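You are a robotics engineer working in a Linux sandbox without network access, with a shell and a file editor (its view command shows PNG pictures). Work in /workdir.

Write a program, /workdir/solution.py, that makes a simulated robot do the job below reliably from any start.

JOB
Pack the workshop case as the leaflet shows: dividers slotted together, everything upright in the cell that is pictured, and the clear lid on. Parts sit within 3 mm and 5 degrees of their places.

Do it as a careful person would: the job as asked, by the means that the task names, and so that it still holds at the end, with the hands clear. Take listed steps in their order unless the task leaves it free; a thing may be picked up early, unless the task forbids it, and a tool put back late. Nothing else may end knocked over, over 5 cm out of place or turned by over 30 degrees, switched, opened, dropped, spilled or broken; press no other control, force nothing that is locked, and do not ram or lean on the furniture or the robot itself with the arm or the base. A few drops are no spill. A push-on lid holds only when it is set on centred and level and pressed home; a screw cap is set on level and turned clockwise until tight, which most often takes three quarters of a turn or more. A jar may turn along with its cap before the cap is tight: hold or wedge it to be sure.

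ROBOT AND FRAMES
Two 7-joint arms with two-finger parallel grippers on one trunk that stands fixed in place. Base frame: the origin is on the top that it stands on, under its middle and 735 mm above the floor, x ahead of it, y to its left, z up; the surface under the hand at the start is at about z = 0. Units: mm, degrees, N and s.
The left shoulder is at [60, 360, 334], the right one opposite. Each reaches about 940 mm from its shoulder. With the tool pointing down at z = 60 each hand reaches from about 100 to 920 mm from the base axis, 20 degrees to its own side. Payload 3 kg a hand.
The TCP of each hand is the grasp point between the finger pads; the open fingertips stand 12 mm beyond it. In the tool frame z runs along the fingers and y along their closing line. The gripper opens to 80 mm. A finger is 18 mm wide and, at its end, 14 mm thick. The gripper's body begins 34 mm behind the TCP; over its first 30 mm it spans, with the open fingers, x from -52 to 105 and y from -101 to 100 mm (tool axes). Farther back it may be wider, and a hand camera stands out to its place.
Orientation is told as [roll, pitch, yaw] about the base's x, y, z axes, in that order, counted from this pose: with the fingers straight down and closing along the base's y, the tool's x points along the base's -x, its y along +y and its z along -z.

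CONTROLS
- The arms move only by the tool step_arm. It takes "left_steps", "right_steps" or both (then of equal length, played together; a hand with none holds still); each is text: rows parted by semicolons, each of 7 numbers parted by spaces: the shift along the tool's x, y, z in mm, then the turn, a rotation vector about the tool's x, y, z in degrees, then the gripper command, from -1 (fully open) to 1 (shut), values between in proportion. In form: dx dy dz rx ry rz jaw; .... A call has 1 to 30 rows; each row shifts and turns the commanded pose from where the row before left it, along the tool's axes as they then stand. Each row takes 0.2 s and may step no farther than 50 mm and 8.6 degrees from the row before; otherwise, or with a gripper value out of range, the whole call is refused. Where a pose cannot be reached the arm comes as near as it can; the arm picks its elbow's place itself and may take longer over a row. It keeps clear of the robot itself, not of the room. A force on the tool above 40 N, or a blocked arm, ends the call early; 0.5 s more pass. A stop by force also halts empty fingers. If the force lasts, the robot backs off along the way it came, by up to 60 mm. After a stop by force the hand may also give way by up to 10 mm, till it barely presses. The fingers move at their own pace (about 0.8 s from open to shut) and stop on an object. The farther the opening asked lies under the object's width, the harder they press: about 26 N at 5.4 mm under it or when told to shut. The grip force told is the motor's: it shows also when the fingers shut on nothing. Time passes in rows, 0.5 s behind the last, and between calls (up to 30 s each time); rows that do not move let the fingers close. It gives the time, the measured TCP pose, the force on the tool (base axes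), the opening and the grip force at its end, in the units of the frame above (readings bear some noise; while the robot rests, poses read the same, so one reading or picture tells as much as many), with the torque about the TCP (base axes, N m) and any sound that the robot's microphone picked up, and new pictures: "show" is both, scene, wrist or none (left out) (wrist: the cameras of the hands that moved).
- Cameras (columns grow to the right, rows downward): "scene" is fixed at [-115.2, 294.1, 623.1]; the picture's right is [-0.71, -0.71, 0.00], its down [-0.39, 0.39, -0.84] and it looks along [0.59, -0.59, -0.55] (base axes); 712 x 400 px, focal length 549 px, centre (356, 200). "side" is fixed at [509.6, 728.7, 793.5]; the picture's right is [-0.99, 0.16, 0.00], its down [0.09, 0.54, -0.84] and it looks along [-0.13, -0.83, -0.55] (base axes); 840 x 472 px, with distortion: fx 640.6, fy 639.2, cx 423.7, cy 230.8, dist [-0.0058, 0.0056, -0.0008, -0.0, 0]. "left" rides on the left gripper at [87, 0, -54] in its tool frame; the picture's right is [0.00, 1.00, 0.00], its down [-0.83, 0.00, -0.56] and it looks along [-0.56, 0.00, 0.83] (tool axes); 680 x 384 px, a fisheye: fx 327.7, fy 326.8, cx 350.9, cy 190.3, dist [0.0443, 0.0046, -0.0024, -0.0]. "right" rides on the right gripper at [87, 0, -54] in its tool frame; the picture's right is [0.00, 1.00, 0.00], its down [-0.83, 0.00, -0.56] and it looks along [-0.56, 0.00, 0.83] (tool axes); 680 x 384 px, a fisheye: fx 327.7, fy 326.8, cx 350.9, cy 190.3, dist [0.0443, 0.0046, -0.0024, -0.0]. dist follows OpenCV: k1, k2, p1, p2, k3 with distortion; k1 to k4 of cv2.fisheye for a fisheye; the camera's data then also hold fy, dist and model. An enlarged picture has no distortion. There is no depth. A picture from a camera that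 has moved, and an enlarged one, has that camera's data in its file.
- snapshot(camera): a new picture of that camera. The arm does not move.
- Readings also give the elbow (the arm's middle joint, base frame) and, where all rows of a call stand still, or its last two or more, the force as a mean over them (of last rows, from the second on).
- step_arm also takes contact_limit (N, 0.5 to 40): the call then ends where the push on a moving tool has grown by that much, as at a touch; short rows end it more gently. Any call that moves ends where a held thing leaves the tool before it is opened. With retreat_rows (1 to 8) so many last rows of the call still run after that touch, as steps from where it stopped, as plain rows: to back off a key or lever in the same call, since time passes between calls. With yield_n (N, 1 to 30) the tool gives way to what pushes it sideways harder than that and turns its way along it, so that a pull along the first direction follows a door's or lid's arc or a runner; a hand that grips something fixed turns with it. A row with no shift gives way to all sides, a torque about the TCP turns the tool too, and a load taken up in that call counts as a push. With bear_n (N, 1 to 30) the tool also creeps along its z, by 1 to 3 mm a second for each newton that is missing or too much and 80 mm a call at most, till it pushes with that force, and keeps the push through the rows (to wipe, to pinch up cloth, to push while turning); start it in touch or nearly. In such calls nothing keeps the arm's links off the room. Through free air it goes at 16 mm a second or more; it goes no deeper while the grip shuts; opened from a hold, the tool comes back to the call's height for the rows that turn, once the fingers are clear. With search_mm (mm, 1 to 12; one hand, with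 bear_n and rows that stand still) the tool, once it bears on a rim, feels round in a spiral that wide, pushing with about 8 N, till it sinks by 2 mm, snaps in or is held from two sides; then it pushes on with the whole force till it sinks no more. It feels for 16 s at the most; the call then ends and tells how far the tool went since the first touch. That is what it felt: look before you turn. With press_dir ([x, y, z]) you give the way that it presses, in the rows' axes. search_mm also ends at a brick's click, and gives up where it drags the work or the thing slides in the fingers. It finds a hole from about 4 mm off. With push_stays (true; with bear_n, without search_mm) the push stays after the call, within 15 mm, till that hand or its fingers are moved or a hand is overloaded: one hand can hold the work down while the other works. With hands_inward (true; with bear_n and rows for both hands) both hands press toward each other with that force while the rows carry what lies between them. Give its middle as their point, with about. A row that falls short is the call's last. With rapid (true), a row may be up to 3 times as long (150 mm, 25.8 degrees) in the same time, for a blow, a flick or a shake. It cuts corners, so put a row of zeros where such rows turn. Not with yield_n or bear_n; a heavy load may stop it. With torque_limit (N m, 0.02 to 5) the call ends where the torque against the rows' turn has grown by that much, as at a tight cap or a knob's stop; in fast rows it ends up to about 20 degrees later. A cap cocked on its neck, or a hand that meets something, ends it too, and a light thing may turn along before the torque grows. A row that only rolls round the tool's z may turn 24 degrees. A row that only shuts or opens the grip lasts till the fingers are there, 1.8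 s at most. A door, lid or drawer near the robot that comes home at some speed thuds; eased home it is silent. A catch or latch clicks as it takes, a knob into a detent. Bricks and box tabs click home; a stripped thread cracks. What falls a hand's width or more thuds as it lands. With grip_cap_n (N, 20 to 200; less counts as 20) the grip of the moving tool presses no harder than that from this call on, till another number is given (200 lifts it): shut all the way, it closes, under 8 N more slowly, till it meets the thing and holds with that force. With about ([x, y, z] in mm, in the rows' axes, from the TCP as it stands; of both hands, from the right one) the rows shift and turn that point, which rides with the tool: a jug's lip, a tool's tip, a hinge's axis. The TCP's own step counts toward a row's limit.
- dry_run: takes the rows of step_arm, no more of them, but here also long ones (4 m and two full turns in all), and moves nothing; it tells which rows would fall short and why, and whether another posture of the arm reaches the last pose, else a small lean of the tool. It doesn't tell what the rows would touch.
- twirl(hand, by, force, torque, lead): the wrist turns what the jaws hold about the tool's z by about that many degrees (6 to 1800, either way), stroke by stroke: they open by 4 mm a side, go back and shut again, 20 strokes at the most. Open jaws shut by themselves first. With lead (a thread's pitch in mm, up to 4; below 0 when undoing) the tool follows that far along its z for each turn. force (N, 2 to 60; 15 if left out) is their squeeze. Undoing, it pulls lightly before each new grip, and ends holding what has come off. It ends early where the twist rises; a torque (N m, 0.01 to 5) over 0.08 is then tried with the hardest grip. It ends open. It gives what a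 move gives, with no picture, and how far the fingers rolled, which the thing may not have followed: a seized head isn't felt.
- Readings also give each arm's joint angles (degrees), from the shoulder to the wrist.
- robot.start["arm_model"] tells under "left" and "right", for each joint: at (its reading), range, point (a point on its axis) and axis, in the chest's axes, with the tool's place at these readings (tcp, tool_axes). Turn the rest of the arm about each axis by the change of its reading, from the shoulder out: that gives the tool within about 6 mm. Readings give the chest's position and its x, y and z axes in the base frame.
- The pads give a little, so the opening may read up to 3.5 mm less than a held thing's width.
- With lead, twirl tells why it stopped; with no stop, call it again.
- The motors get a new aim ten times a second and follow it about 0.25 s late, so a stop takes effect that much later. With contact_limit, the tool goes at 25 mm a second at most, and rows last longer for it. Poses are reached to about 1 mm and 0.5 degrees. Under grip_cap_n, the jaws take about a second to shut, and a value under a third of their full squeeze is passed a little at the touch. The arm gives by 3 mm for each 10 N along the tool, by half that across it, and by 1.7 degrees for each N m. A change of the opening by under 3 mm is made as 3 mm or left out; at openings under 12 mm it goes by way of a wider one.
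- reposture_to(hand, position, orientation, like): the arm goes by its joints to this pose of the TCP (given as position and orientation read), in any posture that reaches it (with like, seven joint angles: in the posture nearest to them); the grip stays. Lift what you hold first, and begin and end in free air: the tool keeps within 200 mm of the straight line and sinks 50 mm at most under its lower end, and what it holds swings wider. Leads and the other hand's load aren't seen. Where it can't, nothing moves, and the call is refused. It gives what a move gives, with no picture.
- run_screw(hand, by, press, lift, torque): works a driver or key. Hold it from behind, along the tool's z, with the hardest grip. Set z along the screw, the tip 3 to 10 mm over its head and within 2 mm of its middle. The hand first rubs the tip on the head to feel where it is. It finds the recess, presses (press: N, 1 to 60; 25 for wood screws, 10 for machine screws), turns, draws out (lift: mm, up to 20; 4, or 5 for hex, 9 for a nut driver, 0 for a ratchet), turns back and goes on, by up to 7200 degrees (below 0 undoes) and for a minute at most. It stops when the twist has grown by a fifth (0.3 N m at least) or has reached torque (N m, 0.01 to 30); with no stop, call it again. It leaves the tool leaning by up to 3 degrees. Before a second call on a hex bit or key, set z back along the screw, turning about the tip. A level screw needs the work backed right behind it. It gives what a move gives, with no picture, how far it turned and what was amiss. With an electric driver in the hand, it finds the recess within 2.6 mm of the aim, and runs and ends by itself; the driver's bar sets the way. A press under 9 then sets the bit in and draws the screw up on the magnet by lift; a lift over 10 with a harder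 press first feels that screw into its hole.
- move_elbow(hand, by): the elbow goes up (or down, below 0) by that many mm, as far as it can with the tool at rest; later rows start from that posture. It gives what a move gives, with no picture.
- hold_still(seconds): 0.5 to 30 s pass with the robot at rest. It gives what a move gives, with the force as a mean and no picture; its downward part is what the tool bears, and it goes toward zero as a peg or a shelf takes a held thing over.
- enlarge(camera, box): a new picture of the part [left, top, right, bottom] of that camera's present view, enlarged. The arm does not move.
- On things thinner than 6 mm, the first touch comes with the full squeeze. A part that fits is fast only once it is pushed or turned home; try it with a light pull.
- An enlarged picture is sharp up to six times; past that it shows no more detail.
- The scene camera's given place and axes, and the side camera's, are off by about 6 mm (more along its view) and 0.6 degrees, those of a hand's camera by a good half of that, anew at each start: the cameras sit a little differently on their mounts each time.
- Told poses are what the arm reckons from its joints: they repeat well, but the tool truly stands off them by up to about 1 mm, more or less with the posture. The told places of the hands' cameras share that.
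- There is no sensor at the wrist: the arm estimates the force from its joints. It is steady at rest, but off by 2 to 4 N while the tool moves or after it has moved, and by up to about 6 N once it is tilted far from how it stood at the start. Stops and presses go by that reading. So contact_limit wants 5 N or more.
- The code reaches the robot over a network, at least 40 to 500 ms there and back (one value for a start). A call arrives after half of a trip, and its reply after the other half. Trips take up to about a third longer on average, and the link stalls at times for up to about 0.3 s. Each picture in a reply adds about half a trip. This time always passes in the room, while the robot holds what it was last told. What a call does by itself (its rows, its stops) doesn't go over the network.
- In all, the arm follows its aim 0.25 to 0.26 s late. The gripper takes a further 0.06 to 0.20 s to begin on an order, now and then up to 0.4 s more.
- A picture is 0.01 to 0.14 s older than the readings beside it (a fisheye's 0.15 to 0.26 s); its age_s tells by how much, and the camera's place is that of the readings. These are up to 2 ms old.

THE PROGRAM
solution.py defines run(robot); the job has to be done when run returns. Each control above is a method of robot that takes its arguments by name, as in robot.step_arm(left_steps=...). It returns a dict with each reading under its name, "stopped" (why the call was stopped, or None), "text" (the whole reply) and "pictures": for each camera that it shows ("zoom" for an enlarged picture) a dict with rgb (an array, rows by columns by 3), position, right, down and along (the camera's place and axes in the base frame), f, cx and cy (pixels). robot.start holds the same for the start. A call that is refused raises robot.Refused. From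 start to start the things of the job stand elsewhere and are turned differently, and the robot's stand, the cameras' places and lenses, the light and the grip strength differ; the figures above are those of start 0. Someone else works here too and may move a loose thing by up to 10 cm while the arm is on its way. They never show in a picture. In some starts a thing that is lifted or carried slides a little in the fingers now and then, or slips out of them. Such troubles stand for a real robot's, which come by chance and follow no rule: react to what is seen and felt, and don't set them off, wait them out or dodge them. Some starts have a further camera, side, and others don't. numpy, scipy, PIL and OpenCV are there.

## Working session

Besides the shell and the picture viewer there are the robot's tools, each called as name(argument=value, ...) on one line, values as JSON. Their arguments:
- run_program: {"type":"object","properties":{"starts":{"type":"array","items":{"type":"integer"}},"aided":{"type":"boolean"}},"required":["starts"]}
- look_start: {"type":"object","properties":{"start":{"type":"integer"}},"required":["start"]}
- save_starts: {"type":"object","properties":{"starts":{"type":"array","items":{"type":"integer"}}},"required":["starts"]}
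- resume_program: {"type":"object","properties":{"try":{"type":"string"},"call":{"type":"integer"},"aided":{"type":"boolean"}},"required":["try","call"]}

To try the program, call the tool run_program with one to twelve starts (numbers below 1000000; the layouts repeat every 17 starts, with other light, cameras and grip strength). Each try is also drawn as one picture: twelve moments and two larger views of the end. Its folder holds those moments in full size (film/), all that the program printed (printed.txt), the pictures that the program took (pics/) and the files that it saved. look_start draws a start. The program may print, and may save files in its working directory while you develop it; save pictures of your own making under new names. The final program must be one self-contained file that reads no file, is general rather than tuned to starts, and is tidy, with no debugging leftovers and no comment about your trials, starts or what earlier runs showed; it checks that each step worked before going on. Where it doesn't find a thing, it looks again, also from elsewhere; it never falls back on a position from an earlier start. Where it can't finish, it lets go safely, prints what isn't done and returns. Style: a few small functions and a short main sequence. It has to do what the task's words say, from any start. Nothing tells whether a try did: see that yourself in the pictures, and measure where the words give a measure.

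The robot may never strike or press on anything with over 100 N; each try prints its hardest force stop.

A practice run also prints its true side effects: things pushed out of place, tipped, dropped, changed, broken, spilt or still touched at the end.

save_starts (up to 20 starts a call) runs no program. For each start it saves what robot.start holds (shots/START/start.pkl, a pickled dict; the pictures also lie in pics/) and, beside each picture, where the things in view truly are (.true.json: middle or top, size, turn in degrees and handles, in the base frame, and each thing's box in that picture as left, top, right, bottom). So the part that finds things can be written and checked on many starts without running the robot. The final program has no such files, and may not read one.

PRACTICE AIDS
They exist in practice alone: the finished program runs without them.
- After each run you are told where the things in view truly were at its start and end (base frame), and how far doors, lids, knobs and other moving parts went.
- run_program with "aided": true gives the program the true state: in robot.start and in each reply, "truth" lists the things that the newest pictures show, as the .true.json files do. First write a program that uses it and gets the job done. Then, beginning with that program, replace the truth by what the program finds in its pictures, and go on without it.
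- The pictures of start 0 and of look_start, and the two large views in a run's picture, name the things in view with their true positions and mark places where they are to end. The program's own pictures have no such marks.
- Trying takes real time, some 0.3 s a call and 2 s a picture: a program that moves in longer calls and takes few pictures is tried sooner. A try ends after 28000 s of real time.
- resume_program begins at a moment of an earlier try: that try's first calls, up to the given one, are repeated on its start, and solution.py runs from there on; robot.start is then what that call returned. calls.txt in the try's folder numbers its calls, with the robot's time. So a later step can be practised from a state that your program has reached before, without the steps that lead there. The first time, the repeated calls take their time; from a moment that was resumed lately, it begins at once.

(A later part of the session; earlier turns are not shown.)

View /workdir/runs/002_start1/pics/000_scene.png

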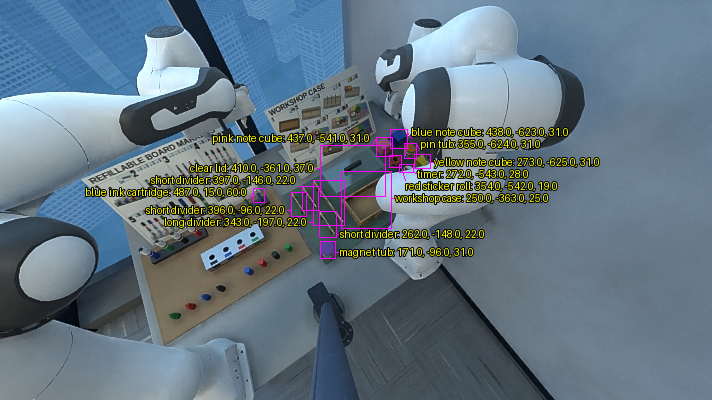

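```bash
cd /workdir; cat > summ.py <<'E'
import json,glob,pickle,numpy as np
for s in range(17):
    T={}
    for f in glob.glob(f'shots/{s}/pics/*.true.json'):
        for i,t in enumerate(json.load(open(f))['things']):
            T[(t['name'],tuple(t['centre']))]=t
    st=pickle.load(open(f'shots/{s}/start.pkl','rb'))
    print('START',s,st['right_position'],st['left_position'],st['chest position'],{c:(p['rgb'].shape,round(p['f']),p.get('model'),p['position'].tolist()) for c,p in st['pictures'].items()})
    for k in sorted(T): print('   ',k[0],k[1],T[k]['yaw'],T[k]['size'])
E
python3 summ.py
```

```text
START 0 [457.1, -492.3, 303.3] [608.4, -11.6, 303.8] [0.1, -0.0, 334.1] {'scene': ((400, 712, 3), 549, None, [-115.2, 294.1, 623.1]), 'right': ((384, 680, 3), 328, 'fisheye', [371.1, -492.1, 358.0]), 'left': ((384, 680, 3), 328, 'fisheye', [521.5, -11.8, 358.3]), 'side': ((472, 840, 3), 641, 'radial', [509.6, 728.7, 793.5])}
    blue ink cartridge (487.0, 15.0, 60.0) -90.0 [12.0, 12.0, 103.0]
    blue note cube (492.0, -632.0, 31.0) -90.0 [50.0, 50.0, 46.0]
    clear lid (467.0, -370.0, 37.0) -90.0 [241.0, 129.0, 57.0]
    green note cube (242.0, -550.0, 31.0) -90.0 [50.0, 50.0, 46.0]
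    green sticker roll (242.0, -632.0, 19.0) -90.0 [50.0, 50.0, 22.0]
    long divider (402.0, -205.0, 22.0) 0.0 [226.0, 3.0, 28.0]
    magnet tub (232.0, -102.0, 31.0) -90.0 [50.0, 50.0, 45.0]
    pin tub (409.0, -632.0, 31.0) -90.0 [50.0, 50.0, 45.0]
    pink note cube (492.0, -550.0, 31.0) -90.0 [50.0, 50.0, 46.0]
    red sticker roll (409.0, -550.0, 19.0) -90.0 [50.0, 50.0, 22.0]
    short divider (322.0, -155.0, 22.0) 0.0 [114.0, 3.0, 28.0]
    short divider (457.0, -155.0, 22.0) 0.0 [114.0, 3.0, 28.0]
    short divider (457.0, -105.0, 22.0) 0.0 [114.0, 3.0, 28.0]
    timer (327.0, -550.0, 28.0) -90.0 [50.0, 50.0, 40.0]
    workshop case (307.0, -370.0, 25.0) -90.0 [241.0, 129.0, 34.0]
    yellow note cube (327.0, -632.0, 31.0) -90.0 [50.0, 50.0, 46.0]
START 1 [374.0, -575.0, 265.5] [555.4, -11.6, 332.9] [-0.1, 0.1, 334.2] {'scene': ((400, 712, 3), 252, None, [-103.2, -38.0, 890.3]), 'right': ((384, 680, 3), 328, 'fisheye', [287.0, -575.5, 320.0]), 'left': ((384, 680, 3), 328, 'fisheye', [468.3, -11.7, 387.1]), 'side': ((472, 840, 3), 641, 'radial', [375.7, 386.3, 710.1])}
    blue ink cartridge (487.0, 15.0, 60.0) -90.0 [12.0, 12.0, 103.0]
    blue note cube (438.0, -623.0, 31.0) -89.0 [50.0, 50.0, 46.0]
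    clear lid (410.0, -361.0, 37.0) -89.0 [241.0, 129.0, 57.0]
    green note cube (187.0, -544.0, 31.0) -89.0 [50.0, 50.0, 46.0]
    green sticker roll (188.0, -626.0, 19.0) -89.0 [50.0, 50.0, 22.0]
    long divider (343.0, -197.0, 22.0) 1.0 [226.0, 3.0, 28.0]
    magnet tub (171.0, -96.0, 31.0) -89.0 [50.0, 50.0, 45.0]
    pin tub (355.0, -624.0, 31.0) -89.0 [50.0, 50.0, 45.0]
    pink note cube (437.0, -541.0, 31.0) -89.0 [50.0, 50.0, 46.0]
    red sticker roll (354.0, -542.0, 19.0) -89.0 [50.0, 50.0, 22.0]
    short divider (262.0, -148.0, 22.0) 1.0 [114.0, 3.0, 28.0]
    short divider (396.0, -96.0, 22.0) 1.0 [114.0, 3.0, 28.0]
    short divider (397.0, -146.0, 22.0) 1.0 [114.0, 3.0, 28.0]
    timer (272.0, -543.0, 28.0) -89.0 [50.0, 50.0, 40.0]
    workshop case (250.0, -363.0, 25.0) -89.0 [241.0, 129.0, 34.0]
    yellow note cube (273.0, -625.0, 31.0) -89.0 [50.0, 50.0, 46.0]
START 2 [431.7, -491.9, 294.2] [610.5, -5.2, 342.8] [0.1, -0.0, 333.9] {'scene': ((400, 712, 3), 472, None, [101.3, 198.5, 890.4]), 'right': ((384, 680, 3), 328, 'fisheye', [344.8, -492.2, 348.5]), 'left': ((384, 680, 3), 328, 'fisheye', [523.8, -5.0, 396.6]), 'side': ((472, 840, 3), 641, 'radial', [722.2, 641.8, 1469.2])}
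    blue ink cartridge (487.0, 15.0, 60.0) -90.0 [12.0, 12.0, 103.0]
    blue note cube (477.0, -628.0, 31.0) -89.0 [50.0, 50.0, 46.0]
    clear lid (447.0, -366.0, 37.0) -89.0 [241.0, 129.0, 57.0]
    green note cube (225.0, -550.0, 31.0) -89.0 [50.0, 50.0, 46.0]
    green sticker roll (227.0, -632.0, 19.0) -89.0 [50.0, 50.0, 22.0]
    long divider (379.0, -203.0, 22.0) 1.0 [226.0, 3.0, 28.0]
    magnet tub (207.0, -103.0, 31.0) -89.0 [50.0, 50.0, 45.0]
    pin tub (394.0, -629.0, 31.0) -89.0 [50.0, 50.0, 45.0]
    pink note cube (475.0, -546.0, 31.0) -89.0 [50.0, 50.0, 46.0]
    red sticker roll (392.0, -547.0, 19.0) -89.0 [50.0, 50.0, 22.0]
    short divider (298.0, -154.0, 22.0) 1.0 [114.0, 3.0, 28.0]
    short divider (432.0, -102.0, 22.0) 1.0 [114.0, 3.0, 28.0]
    short divider (433.0, -152.0, 22.0) 1.0 [114.0, 3.0, 28.0]
    timer (310.0, -549.0, 28.0) -89.0 [50.0, 50.0, 40.0]
    workshop case (287.0, -369.0, 25.0) -89.0 [241.0, 129.0, 34.0]
    yellow note cube (312.0, -631.0, 31.0) -89.0 [50.0, 50.0, 46.0]
START 3 [376.4, -556.4, 326.6] [623.2, -7.3, 279.1] [0.0, -0.2, 334.0] {'scene': ((400, 712, 3), 526, None, [-24.8, 331.7, 657.4]), 'right': ((384, 680, 3), 328, 'fisheye', [289.8, -555.8, 380.5]), 'left': ((384, 680, 3), 328, 'fisheye', [536.7, -7.1, 333.4]), 'side': ((472, 840, 3), 641, 'radial', [670.2, 786.8, 1340.3])}
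    blue ink cartridge (487.0, 15.0, 60.0) -90.0 [12.0, 12.0, 103.0]
    blue note cube (490.0, -631.0, 31.0) -88.0 [50.0, 50.0, 46.0]
    clear lid (458.0, -370.0, 37.0) -88.0 [241.0, 129.0, 57.0]
    green note cube (238.0, -556.0, 31.0) -88.0 [50.0, 50.0, 46.0]
    green sticker roll (241.0, -638.0, 19.0) -88.0 [50.0, 50.0, 22.0]
    long divider (389.0, -207.0, 22.0) 2.0 [226.0, 3.0, 28.0]
    magnet tub (216.0, -109.0, 31.0) -88.0 [50.0, 50.0, 45.0]
    pin tub (407.0, -633.0, 31.0) -88.0 [50.0, 50.0, 45.0]
    pink note cube (488.0, -549.0, 31.0) -88.0 [50.0, 50.0, 46.0]
    red sticker roll (405.0, -551.0, 19.0) -88.0 [50.0, 50.0, 22.0]
    short divider (307.0, -159.0, 22.0) 2.0 [114.0, 3.0, 28.0]
    short divider (441.0, -105.0, 22.0) 2.0 [114.0, 3.0, 28.0]
    short divider (442.0, -155.0, 22.0) 2.0 [114.0, 3.0, 28.0]
    timer (323.0, -554.0, 28.0) -88.0 [50.0, 50.0, 40.0]
    workshop case (298.0, -374.0, 25.0) -88.0 [241.0, 129.0, 34.0]
    yellow note cube (326.0, -636.0, 31.0) -88.0 [50.0, 50.0, 46.0]
START 4 [393.5, -421.1, 292.3] [550.6, -99.1, 271.6] [0.1, 0.0, 334.1] {'scene': ((400, 712, 3), 453, None, [17.2, 244.0, 692.0]), 'right': ((384, 680, 3), 328, 'fisheye', [307.4, -420.9, 346.9]), 'left': ((384, 680, 3), 328, 'fisheye', [464.1, -99.1, 325.9]), 'side': ((472, 840, 3), 641, 'radial', [-221.7, 796.5, 1139.2])}
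    blue ink cartridge (487.0, 15.0, 60.0) -90.0 [12.0, 12.0, 103.0]
    blue note cube (456.0, -631.0, 31.0) -88.0 [50.0, 50.0, 46.0]
    clear lid (423.0, -370.0, 37.0) -88.0 [241.0, 129.0, 57.0]
    green note cube (204.0, -557.0, 31.0) -88.0 [50.0, 50.0, 46.0]
    green sticker roll (206.0, -639.0, 19.0) -88.0 [50.0, 50.0, 22.0]
    long divider (353.0, -207.0, 22.0) 2.0 [226.0, 3.0, 28.0]
    magnet tub (181.0, -109.0, 31.0) -88.0 [50.0, 50.0, 45.0]
    pin tub (373.0, -634.0, 31.0) -88.0 [50.0, 50.0, 45.0]
    pink note cube (453.0, -550.0, 31.0) -88.0 [50.0, 50.0, 46.0]
    red sticker roll (370.0, -552.0, 19.0) -88.0 [50.0, 50.0, 22.0]
    short divider (272.0, -160.0, 22.0) 2.0 [114.0, 3.0, 28.0]
    short divider (406.0, -106.0, 22.0) 2.0 [114.0, 3.0, 28.0]
    short divider (407.0, -156.0, 22.0) 2.0 [114.0, 3.0, 28.0]
    timer (289.0, -554.0, 28.0) -88.0 [50.0, 50.0, 40.0]
    workshop case (263.0, -375.0, 25.0) -88.0 [241.0, 129.0, 34.0]
    yellow note cube (291.0, -636.0, 31.0) -88.0 [50.0, 50.0, 46.0]
START 5 [460.3, -502.6, 351.6] [611.6, -112.6, 250.3] [-0.0, -0.0, 334.0] {'scene': ((400, 712, 3), 428, None, [93.3, 146.6, 804.4]), 'right': ((384, 680, 3), 328, 'fisheye', [374.2, -501.8, 405.8]), 'left': ((384, 680, 3), 328, 'fisheye', [525.0, -112.7, 304.4]), 'side': ((472, 840, 3), 641, 'radial', [710.7, 636.1, 1353.6])}
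    blue ink cartridge (487.0, 15.0, 60.0) -90.0 [12.0, 12.0, 103.0]
    blue note cube (479.0, -633.0, 31.0) -89.0 [50.0, 50.0, 46.0]
    clear lid (450.0, -372.0, 37.0) -89.0 [241.0, 129.0, 57.0]
    green note cube (228.0, -556.0, 31.0) -89.0 [50.0, 50.0, 46.0]
    green sticker roll (229.0, -638.0, 19.0) -89.0 [50.0, 50.0, 22.0]
    long divider (382.0, -208.0, 22.0) 1.0 [226.0, 3.0, 28.0]
    magnet tub (210.0, -108.0, 31.0) -89.0 [50.0, 50.0, 45.0]
    pin tub (396.0, -635.0, 31.0) -89.0 [50.0, 50.0, 45.0]
    pink note cube (478.0, -551.0, 31.0) -89.0 [50.0, 50.0, 46.0]
    red sticker roll (395.0, -553.0, 19.0) -89.0 [50.0, 50.0, 22.0]
    short divider (301.0, -159.0, 22.0) 1.0 [114.0, 3.0, 28.0]
    short divider (435.0, -107.0, 22.0) 1.0 [114.0, 3.0, 28.0]
    short divider (436.0, -157.0, 22.0) 1.0 [114.0, 3.0, 28.0]
    timer (313.0, -554.0, 28.0) -89.0 [50.0, 50.0, 40.0]
    workshop case (290.0, -375.0, 25.0) -89.0 [241.0, 129.0, 34.0]
    yellow note cube (314.0, -636.0, 31.0) -89.0 [50.0, 50.0, 46.0]
START 6 [370.0, -511.0, 276.3] [576.4, -62.6, 291.7] [-0.0, -0.1, 334.0] {'scene': ((400, 712, 3), 495, None, [3.3, 261.5, 683.1]), 'right': ((384, 680, 3), 328, 'fisheye', [284.0, -511.3, 330.7]), 'left': ((384, 680, 3), 328, 'fisheye', [489.7, -62.8, 346.1]), 'side': ((472, 840, 3), 641, 'radial', [-255.5, 772.8, 1169.4])}
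    blue ink cartridge (487.0, 15.0, 60.0) -90.0 [12.0, 12.0, 103.0]
    blue note cube (492.0, -632.0, 31.0) -90.0 [50.0, 50.0, 46.0]
    clear lid (467.0, -370.0, 37.0) -90.0 [241.0, 129.0, 57.0]
    green note cube (242.0, -550.0, 31.0) -90.0 [50.0, 50.0, 46.0]
    green sticker roll (242.0, -632.0, 19.0) -90.0 [50.0, 50.0, 22.0]
    long divider (402.0, -205.0, 22.0) 0.0 [226.0, 3.0, 28.0]
    magnet tub (232.0, -102.0, 31.0) -90.0 [50.0, 50.0, 45.0]
    pin tub (409.0, -632.0, 31.0) -90.0 [50.0, 50.0, 45.0]
    pink note cube (492.0, -550.0, 31.0) -90.0 [50.0, 50.0, 46.0]
    red sticker roll (409.0, -550.0, 19.0) -90.0 [50.0, 50.0, 22.0]
    short divider (322.0, -155.0, 22.0) 0.0 [114.0, 3.0, 28.0]
    short divider (457.0, -155.0, 22.0) 0.0 [114.0, 3.0, 28.0]
    short divider (457.0, -105.0, 22.0) 0.0 [114.0, 3.0, 28.0]
    timer (327.0, -550.0, 28.0) -90.0 [50.0, 50.0, 40.0]
    workshop case (307.0, -370.0, 25.0) -90.0 [241.0, 129.0, 34.0]
    yellow note cube (327.0, -632.0, 31.0) -90.0 [50.0, 50.0, 46.0]
START 7 [447.1, -512.9, 358.5] [538.7, -101.9, 359.3] [-0.1, -0.1, 333.9] {'scene': ((400, 712, 3), 472, None, [-14.9, 25.0, 866.1]), 'right': ((384, 680, 3), 328, 'fisheye', [360.0, -513.4, 412.6]), 'left': ((384, 680, 3), 328, 'fisheye', [452.0, -101.5, 413.3]), 'side': ((472, 840, 3), 641, 'radial', [796.6, -422.0, 865.9])}
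    blue ink cartridge (487.0, 15.0, 60.0) -90.0 [12.0, 12.0, 103.0]
    blue note cube (492.0, -632.0, 31.0) -90.0 [50.0, 50.0, 46.0]
    clear lid (467.0, -370.0, 37.0) -90.0 [241.0, 129.0, 57.0]
    green note cube (242.0, -550.0, 31.0) -90.0 [50.0, 50.0, 46.0]
    green sticker roll (242.0, -632.0, 19.0) -90.0 [50.0, 50.0, 22.0]
    long divider (402.0, -205.0, 22.0) 0.0 [226.0, 3.0, 28.0]
    magnet tub (232.0, -102.0, 31.0) -90.0 [50.0, 50.0, 45.0]
    pin tub (409.0, -632.0, 31.0) -90.0 [50.0, 50.0, 45.0]
    pink note cube (492.0, -550.0, 31.0) -90.0 [50.0, 50.0, 46.0]
    red sticker roll (409.0, -550.0, 19.0) -90.0 [50.0, 50.0, 22.0]
    short divider (322.0, -155.0, 22.0) 0.0 [114.0, 3.0, 28.0]
    short divider (457.0, -155.0, 22.0) 0.0 [114.0, 3.0, 28.0]
    short divider (457.0, -105.0, 22.0) 0.0 [114.0, 3.0, 28.0]
    timer (327.0, -550.0, 28.0) -90.0 [50.0, 50.0, 40.0]
    workshop case (307.0, -370.0, 25.0) -90.0 [241.0, 129.0, 34.0]
    yellow note cube (327.0, -632.0, 31.0) -90.0 [50.0, 50.0, 46.0]
START 8 [381.3, -478.2, 283.3] [552.1, -94.8, 273.2] [-0.1, -0.1, 334.2] {'scene': ((400, 712, 3), 454, None, [66.7, 183.6, 767.4]), 'right': ((384, 680, 3), 328, 'fisheye', [294.8, -477.3, 337.9]), 'left': ((384, 680, 3), 328, 'fisheye', [465.4, -95.1, 327.6]), 'side': ((472, 840, 3), 641, 'radial', [-148.4, 680.6, 1286.2])}
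    blue ink cartridge (487.0, 15.0, 60.0) -90.0 [12.0, 12.0, 103.0]
    blue note cube (492.0, -632.0, 31.0) -90.0 [50.0, 50.0, 46.0]
    clear lid (467.0, -370.0, 37.0) -90.0 [241.0, 129.0, 57.0]
    green note cube (242.0, -550.0, 31.0) -90.0 [50.0, 50.0, 46.0]
    green sticker roll (242.0, -632.0, 19.0) -90.0 [50.0, 50.0, 22.0]
    long divider (402.0, -205.0, 22.0) 0.0 [226.0, 3.0, 28.0]
    magnet tub (232.0, -102.0, 31.0) -90.0 [50.0, 50.0, 45.0]
    pin tub (409.0, -632.0, 31.0) -90.0 [50.0, 50.0, 45.0]
    pink note cube (492.0, -550.0, 31.0) -90.0 [50.0, 50.0, 46.0]
    red sticker roll (409.0, -550.0, 19.0) -90.0 [50.0, 50.0, 22.0]
    short divider (322.0, -155.0, 22.0) 0.0 [114.0, 3.0, 28.0]
    short divider (457.0, -155.0, 22.0) 0.0 [114.0, 3.0, 28.0]
    short divider (457.0, -105.0, 22.0) 0.0 [114.0, 3.0, 28.0]
    timer (327.0, -550.0, 28.0) -90.0 [50.0, 50.0, 40.0]
    workshop case (307.0, -370.0, 25.0) -90.0 [241.0, 129.0, 34.0]
    yellow note cube (327.0, -632.0, 31.0) -90.0 [50.0, 50.0, 46.0]
START 9 [345.0, -489.5, 287.8] [556.1, -63.3, 289.5] [0.2, -0.1, 334.1] {'scene': ((400, 712, 3), 523, None, [21.4, 153.1, 799.6]), 'right': ((384, 680, 3), 328, 'fisheye', [258.3, -488.7, 342.3]), 'left': ((384, 680, 3), 328, 'fisheye', [469.9, -63.6, 343.9]), 'side': ((472, 840, 3), 641, 'radial', [-232.8, 608.4, 1338.6])}
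    blue ink cartridge (487.0, 15.0, 60.0) -90.0 [12.0, 12.0, 103.0]
    blue note cube (492.0, -632.0, 31.0) -90.0 [50.0, 50.0, 46.0]
    clear lid (467.0, -370.0, 37.0) -90.0 [241.0, 129.0, 57.0]
    green note cube (242.0, -550.0, 31.0) -90.0 [50.0, 50.0, 46.0]
    green sticker roll (242.0, -632.0, 19.0) -90.0 [50.0, 50.0, 22.0]
    long divider (402.0, -205.0, 22.0) 0.0 [226.0, 3.0, 28.0]
    magnet tub (232.0, -102.0, 31.0) -90.0 [50.0, 50.0, 45.0]
    pin tub (409.0, -632.0, 31.0) -90.0 [50.0, 50.0, 45.0]
    pink note cube (492.0, -550.0, 31.0) -90.0 [50.0, 50.0, 46.0]
    red sticker roll (409.0, -550.0, 19.0) -90.0 [50.0, 50.0, 22.0]
    short divider (322.0, -155.0, 22.0) 0.0 [114.0, 3.0, 28.0]
    short divider (457.0, -155.0, 22.0) 0.0 [114.0, 3.0, 28.0]
    short divider (457.0, -105.0, 22.0) 0.0 [114.0, 3.0, 28.0]
    timer (327.0, -550.0, 28.0) -90.0 [50.0, 50.0, 40.0]
    workshop case (307.0, -370.0, 25.0) -90.0 [241.0, 129.0, 34.0]
    yellow note cube (327.0, -632.0, 31.0) -90.0 [50.0, 50.0, 46.0]
START 10 [404.7, -490.0, 281.0] [596.2, -27.8, 302.7] [-0.0, -0.1, 334.1] {'scene': ((400, 712, 3), 527, None, [124.0, 133.2, 896.6]), 'right': ((384, 680, 3), 328, 'fisheye', [318.7, -489.5, 335.5]), 'left': ((384, 680, 3), 328, 'fisheye', [509.5, -27.9, 356.8]), 'side': ((472, 840, 3), 641, 'radial', [806.1, -535.7, 896.6])}
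    blue ink cartridge (487.0, 15.0, 60.0) -90.0 [12.0, 12.0, 103.0]
    blue note cube (492.0, -632.0, 31.0) -90.0 [50.0, 50.0, 46.0]
    clear lid (467.0, -370.0, 37.0) -90.0 [241.0, 129.0, 57.0]
    green note cube (242.0, -550.0, 31.0) -90.0 [50.0, 50.0, 46.0]
    green sticker roll (242.0, -632.0, 19.0) -90.0 [50.0, 50.0, 22.0]
    long divider (402.0, -205.0, 22.0) 0.0 [226.0, 3.0, 28.0]
    magnet tub (232.0, -102.0, 31.0) -90.0 [50.0, 50.0, 45.0]
    pin tub (409.0, -632.0, 31.0) -90.0 [50.0, 50.0, 45.0]
    pink note cube (492.0, -550.0, 31.0) -90.0 [50.0, 50.0, 46.0]
    red sticker roll (409.0, -550.0, 19.0) -90.0 [50.0, 50.0, 22.0]
    short divider (322.0, -155.0, 22.0) 0.0 [114.0, 3.0, 28.0]
    short divider (457.0, -155.0, 22.0) 0.0 [114.0, 3.0, 28.0]
    short divider (457.0, -105.0, 22.0) 0.0 [114.0, 3.0, 28.0]
    timer (327.0, -550.0, 28.0) -90.0 [50.0, 50.0, 40.0]
    workshop case (307.0, -370.0, 25.0) -90.0 [241.0, 129.0, 34.0]
    yellow note cube (327.0, -632.0, 31.0) -90.0 [50.0, 50.0, 46.0]
START 11 [381.9, -552.8, 264.9] [518.6, -30.8, 293.0] [0.0, 0.0, 334.0] {'scene': ((400, 712, 3), 550, None, [-285.5, 492.2, 1428.9]), 'right': ((384, 680, 3), 328, 'fisheye', [295.8, -552.6, 319.5]), 'left': ((384, 680, 3), 328, 'fisheye', [432.2, -30.9, 347.2]), 'side': ((472, 840, 3), 534, 'radial', [180.9, 185.3, 850.3])}
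    blue ink cartridge (487.0, 15.0, 60.0) -90.0 [12.0, 12.0, 103.0]
    blue note cube (492.0, -632.0, 31.0) -90.0 [50.0, 50.0, 46.0]
    clear lid (467.0, -370.0, 37.0) -90.0 [241.0, 129.0, 57.0]
    green note cube (242.0, -550.0, 31.0) -90.0 [50.0, 50.0, 46.0]
    green sticker roll (242.0, -632.0, 19.0) -90.0 [50.0, 50.0, 22.0]
    long divider (402.0, -205.0, 22.0) 0.0 [226.0, 3.0, 28.0]
    magnet tub (232.0, -102.0, 31.0) -90.0 [50.0, 50.0, 45.0]
    pin tub (409.0, -632.0, 31.0) -90.0 [50.0, 50.0, 45.0]
    pink note cube (492.0, -550.0, 31.0) -90.0 [50.0, 50.0, 46.0]
    red sticker roll (409.0, -550.0, 19.0) -90.0 [50.0, 50.0, 22.0]
    short divider (322.0, -155.0, 22.0) 0.0 [114.0, 3.0, 28.0]
    short divider (457.0, -155.0, 22.0) 0.0 [114.0, 3.0, 28.0]
    short divider (457.0, -105.0, 22.0) 0.0 [114.0, 3.0, 28.0]
    timer (327.0, -550.0, 28.0) -90.0 [50.0, 50.0, 40.0]
    workshop case (307.0, -370.0, 25.0) -90.0 [241.0, 129.0, 34.0]
    yellow note cube (327.0, -632.0, 31.0) -90.0 [50.0, 50.0, 46.0]
START 12 [430.8, -460.5, 331.0] [602.6, -13.3, 287.6] [-0.1, 0.0, 333.9] {'scene': ((400, 712, 3), 499, None, [-54.2, 91.9, 855.8]), 'right': ((384, 680, 3), 328, 'fisheye', [344.0, -459.7, 385.6]), 'left': ((384, 680, 3), 328, 'fisheye', [516.0, -13.1, 342.1]), 'side': ((472, 840, 3), 641, 'radial', [-383.1, 456.7, 1422.6])}
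    blue ink cartridge (487.0, 15.0, 60.0) -90.0 [12.0, 12.0, 103.0]
    blue note cube (492.0, -632.0, 31.0) -90.0 [50.0, 50.0, 46.0]
    clear lid (467.0, -370.0, 37.0) -90.0 [241.0, 129.0, 57.0]
    green note cube (242.0, -550.0, 31.0) -90.0 [50.0, 50.0, 46.0]
    green sticker roll (242.0, -632.0, 19.0) -90.0 [50.0, 50.0, 22.0]
    long divider (402.0, -205.0, 22.0) 0.0 [226.0, 3.0, 28.0]
    magnet tub (232.0, -102.0, 31.0) -90.0 [50.0, 50.0, 45.0]
    pin tub (409.0, -632.0, 31.0) -90.0 [50.0, 50.0, 45.0]
    pink note cube (492.0, -550.0, 31.0) -90.0 [50.0, 50.0, 46.0]
    red sticker roll (409.0, -550.0, 19.0) -90.0 [50.0, 50.0, 22.0]
    short divider (322.0, -155.0, 22.0) 0.0 [114.0, 3.0, 28.0]
    short divider (457.0, -155.0, 22.0) 0.0 [114.0, 3.0, 28.0]
    short divider (457.0, -105.0, 22.0) 0.0 [114.0, 3.0, 28.0]
    timer (327.0, -550.0, 28.0) -90.0 [50.0, 50.0, 40.0]
    workshop case (307.0, -370.0, 25.0) -90.0 [241.0, 129.0, 34.0]
    yellow note cube (327.0, -632.0, 31.0) -90.0 [50.0, 50.0, 46.0]
START 13 [413.9, -428.0, 351.4] [556.1, -64.5, 297.2] [0.1, -0.2, 334.0] {'scene': ((400, 712, 3), 494, None, [-6.2, 10.4, 885.6]), 'right': ((384, 680, 3), 328, 'fisheye', [327.1, -427.4, 405.5]), 'left': ((384, 680, 3), 328, 'fisheye', [469.6, -64.4, 351.3]), 'side': ((472, 840, 3), 641, 'radial', [-283.7, 339.2, 1499.9])}
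    blue ink cartridge (487.0, 15.0, 60.0) -90.0 [12.0, 12.0, 103.0]
    blue note cube (492.0, -632.0, 31.0) -90.0 [50.0, 50.0, 46.0]
    clear lid (467.0, -370.0, 37.0) -90.0 [241.0, 129.0, 57.0]
    green note cube (242.0, -550.0, 31.0) -90.0 [50.0, 50.0, 46.0]
    green sticker roll (242.0, -632.0, 19.0) -90.0 [50.0, 50.0, 22.0]
    long divider (402.0, -205.0, 22.0) 0.0 [226.0, 3.0, 28.0]
    magnet tub (232.0, -102.0, 31.0) -90.0 [50.0, 50.0, 45.0]
    pin tub (409.0, -632.0, 31.0) -90.0 [50.0, 50.0, 45.0]
    pink note cube (492.0, -550.0, 31.0) -90.0 [50.0, 50.0, 46.0]
    red sticker roll (409.0, -550.0, 19.0) -90.0 [50.0, 50.0, 22.0]
    short divider (322.0, -155.0, 22.0) 0.0 [114.0, 3.0, 28.0]
    short divider (457.0, -155.0, 22.0) 0.0 [114.0, 3.0, 28.0]
    short divider (457.0, -105.0, 22.0) 0.0 [114.0, 3.0, 28.0]
    timer (327.0, -550.0, 28.0) -90.0 [50.0, 50.0, 40.0]
    workshop case (307.0, -370.0, 25.0) -90.0 [241.0, 129.0, 34.0]
    yellow note cube (327.0, -632.0, 31.0) -90.0 [50.0, 50.0, 46.0]
START 14 [375.7, -413.3, 345.9] [576.9, -112.2, 293.5] [0.0, 0.0, 333.8] {'scene': ((400, 712, 3), 500, None, [-63.2, 204.9, 647.4]), 'right': ((384, 680, 3), 328, 'fisheye', [288.6, -412.7, 400.4]), 'left': ((384, 680, 3), 328, 'fisheye', [490.6, -112.2, 347.8]), 'side': ((472, 840, 3), 641, 'radial', [574.6, 919.5, 1061.4])}
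    blue ink cartridge (487.0, 15.0, 60.0) -90.0 [12.0, 12.0, 103.0]
    blue note cube (492.0, -632.0, 31.0) -90.0 [50.0, 50.0, 46.0]
    clear lid (467.0, -370.0, 37.0) -90.0 [241.0, 129.0, 57.0]
    green note cube (242.0, -550.0, 31.0) -90.0 [50.0, 50.0, 46.0]
    green sticker roll (242.0, -632.0, 19.0) -90.0 [50.0, 50.0, 22.0]
    long divider (402.0, -205.0, 22.0) 0.0 [226.0, 3.0, 28.0]
    magnet tub (232.0, -102.0, 31.0) -90.0 [50.0, 50.0, 45.0]
    pin tub (409.0, -632.0, 31.0) -90.0 [50.0, 50.0, 45.0]
    pink note cube (492.0, -550.0, 31.0) -90.0 [50.0, 50.0, 46.0]
    red sticker roll (409.0, -550.0, 19.0) -90.0 [50.0, 50.0, 22.0]
    short divider (322.0, -155.0, 22.0) 0.0 [114.0, 3.0, 28.0]
    short divider (457.0, -155.0, 22.0) 0.0 [114.0, 3.0, 28.0]
    short divider (457.0, -105.0, 22.0) 0.0 [114.0, 3.0, 28.0]
    timer (327.0, -550.0, 28.0) -90.0 [50.0, 50.0, 40.0]
    workshop case (307.0, -370.0, 25.0) -90.0 [241.0, 129.0, 34.0]
    yellow note cube (327.0, -632.0, 31.0) -90.0 [50.0, 50.0, 46.0]
START 15 [366.1, -564.0, 319.2] [484.6, -32.4, 329.2] [-0.2, 0.1, 334.1] {'scene': ((400, 712, 3), 550, None, [341.2, 660.5, 848.2]), 'right': ((384, 680, 3), 328, 'fisheye', [279.4, -563.6, 373.9]), 'left': ((384, 680, 3), 328, 'fisheye', [398.2, -32.8, 383.7]), 'side': ((472, 840, 3), 602, 'radial', [115.5, -108.3, 990.2])}
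    blue ink cartridge (487.0, 15.0, 60.0) -90.0 [12.0, 12.0, 103.0]
    blue note cube (492.0, -632.0, 31.0) -90.0 [50.0, 50.0, 46.0]
    clear lid (467.0, -370.0, 37.0) -90.0 [241.0, 129.0, 57.0]
    green note cube (242.0, -550.0, 31.0) -90.0 [50.0, 50.0, 46.0]
    green sticker roll (242.0, -632.0, 19.0) -90.0 [50.0, 50.0, 22.0]
    long divider (402.0, -205.0, 22.0) 0.0 [226.0, 3.0, 28.0]
    magnet tub (232.0, -102.0, 31.0) -90.0 [50.0, 50.0, 45.0]
    pin tub (409.0, -632.0, 31.0) -90.0 [50.0, 50.0, 45.0]
    pink note cube (492.0, -550.0, 31.0) -90.0 [50.0, 50.0, 46.0]
    red sticker roll (409.0, -550.0, 19.0) -90.0 [50.0, 50.0, 22.0]
    short divider (322.0, -155.0, 22.0) 0.0 [114.0, 3.0, 28.0]
    short divider (457.0, -155.0, 22.0) 0.0 [114.0, 3.0, 28.0]
    short divider (457.0, -105.0, 22.0) 0.0 [114.0, 3.0, 28.0]
    timer (327.0, -550.0, 28.0) -90.0 [50.0, 50.0, 40.0]
    workshop case (307.0, -370.0, 25.0) -90.0 [241.0, 129.0, 34.0]
    yellow note cube (327.0, -632.0, 31.0) -90.0 [50.0, 50.0, 46.0]
START 16 [381.4, -577.7, 269.3] [484.4, -21.8, 344.6] [-0.1, -0.1, 333.9] {'scene': ((400, 712, 3), 550, None, [-181.9, 276.9, 1111.2]), 'right': ((384, 680, 3), 328, 'fisheye', [294.6, -577.4, 323.8]), 'left': ((384, 680, 3), 328, 'fisheye', [397.9, -21.8, 399.0]), 'side': ((472, 840, 3), 491, 'radial', [735.2, 0.1, 844.5])}
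    blue ink cartridge (487.0, 15.0, 60.0) -90.0 [12.0, 12.0, 103.0]
    blue note cube (492.0, -632.0, 31.0) -90.0 [50.0, 50.0, 46.0]
    clear lid (467.0, -370.0, 37.0) -90.0 [241.0, 129.0, 57.0]
    green note cube (242.0, -550.0, 31.0) -90.0 [50.0, 50.0, 46.0]
    green sticker roll (242.0, -632.0, 19.0) -90.0 [50.0, 50.0, 22.0]
    long divider (402.0, -205.0, 22.0) 0.0 [226.0, 3.0, 28.0]
    magnet tub (232.0, -102.0, 31.0) -90.0 [50.0, 50.0, 45.0]
    pin tub (409.0, -632.0, 31.0) -90.0 [50.0, 50.0, 45.0]
    pink note cube (492.0, -550.0, 31.0) -90.0 [50.0, 50.0, 46.0]
    red sticker roll (409.0, -550.0, 19.0) -90.0 [50.0, 50.0, 22.0]
    short divider (322.0, -155.0, 22.0) 0.0 [114.0, 3.0, 28.0]
    short divider (457.0, -155.0, 22.0) 0.0 [114.0, 3.0, 28.0]
    short divider (457.0, -105.0, 22.0) 0.0 [114.0, 3.0, 28.0]
    timer (327.0, -550.0, 28.0) -90.0 [50.0, 50.0, 40.0]
    workshop case (307.0, -370.0, 25.0) -90.0 [241.0, 129.0, 34.0]
    yellow note cube (327.0, -632.0, 31.0) -90.0 [50.0, 50.0, 46.0]
```

```bash
cd /workdir; mkdir -p v; python3 -c "
import cv2,numpy as np
for cam in ['scene','right']:
    ims=[cv2.resize(cv2.imread(f'shots/{s}/pics/000_{cam}.png'),(534,300)) for s in range(17)]
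    ims.append(ims[0]*0)
    for s,i in enumerate(ims): cv2.putText(i,str(s),(5,25),0,1,(0,255,255),2)
    cv2.imwrite(f'v/all_{cam}.png',np.vstack([np.hstack(ims[r*3:r*3+3]) for r in range(6)]))
"
```

```text
(no output)
```

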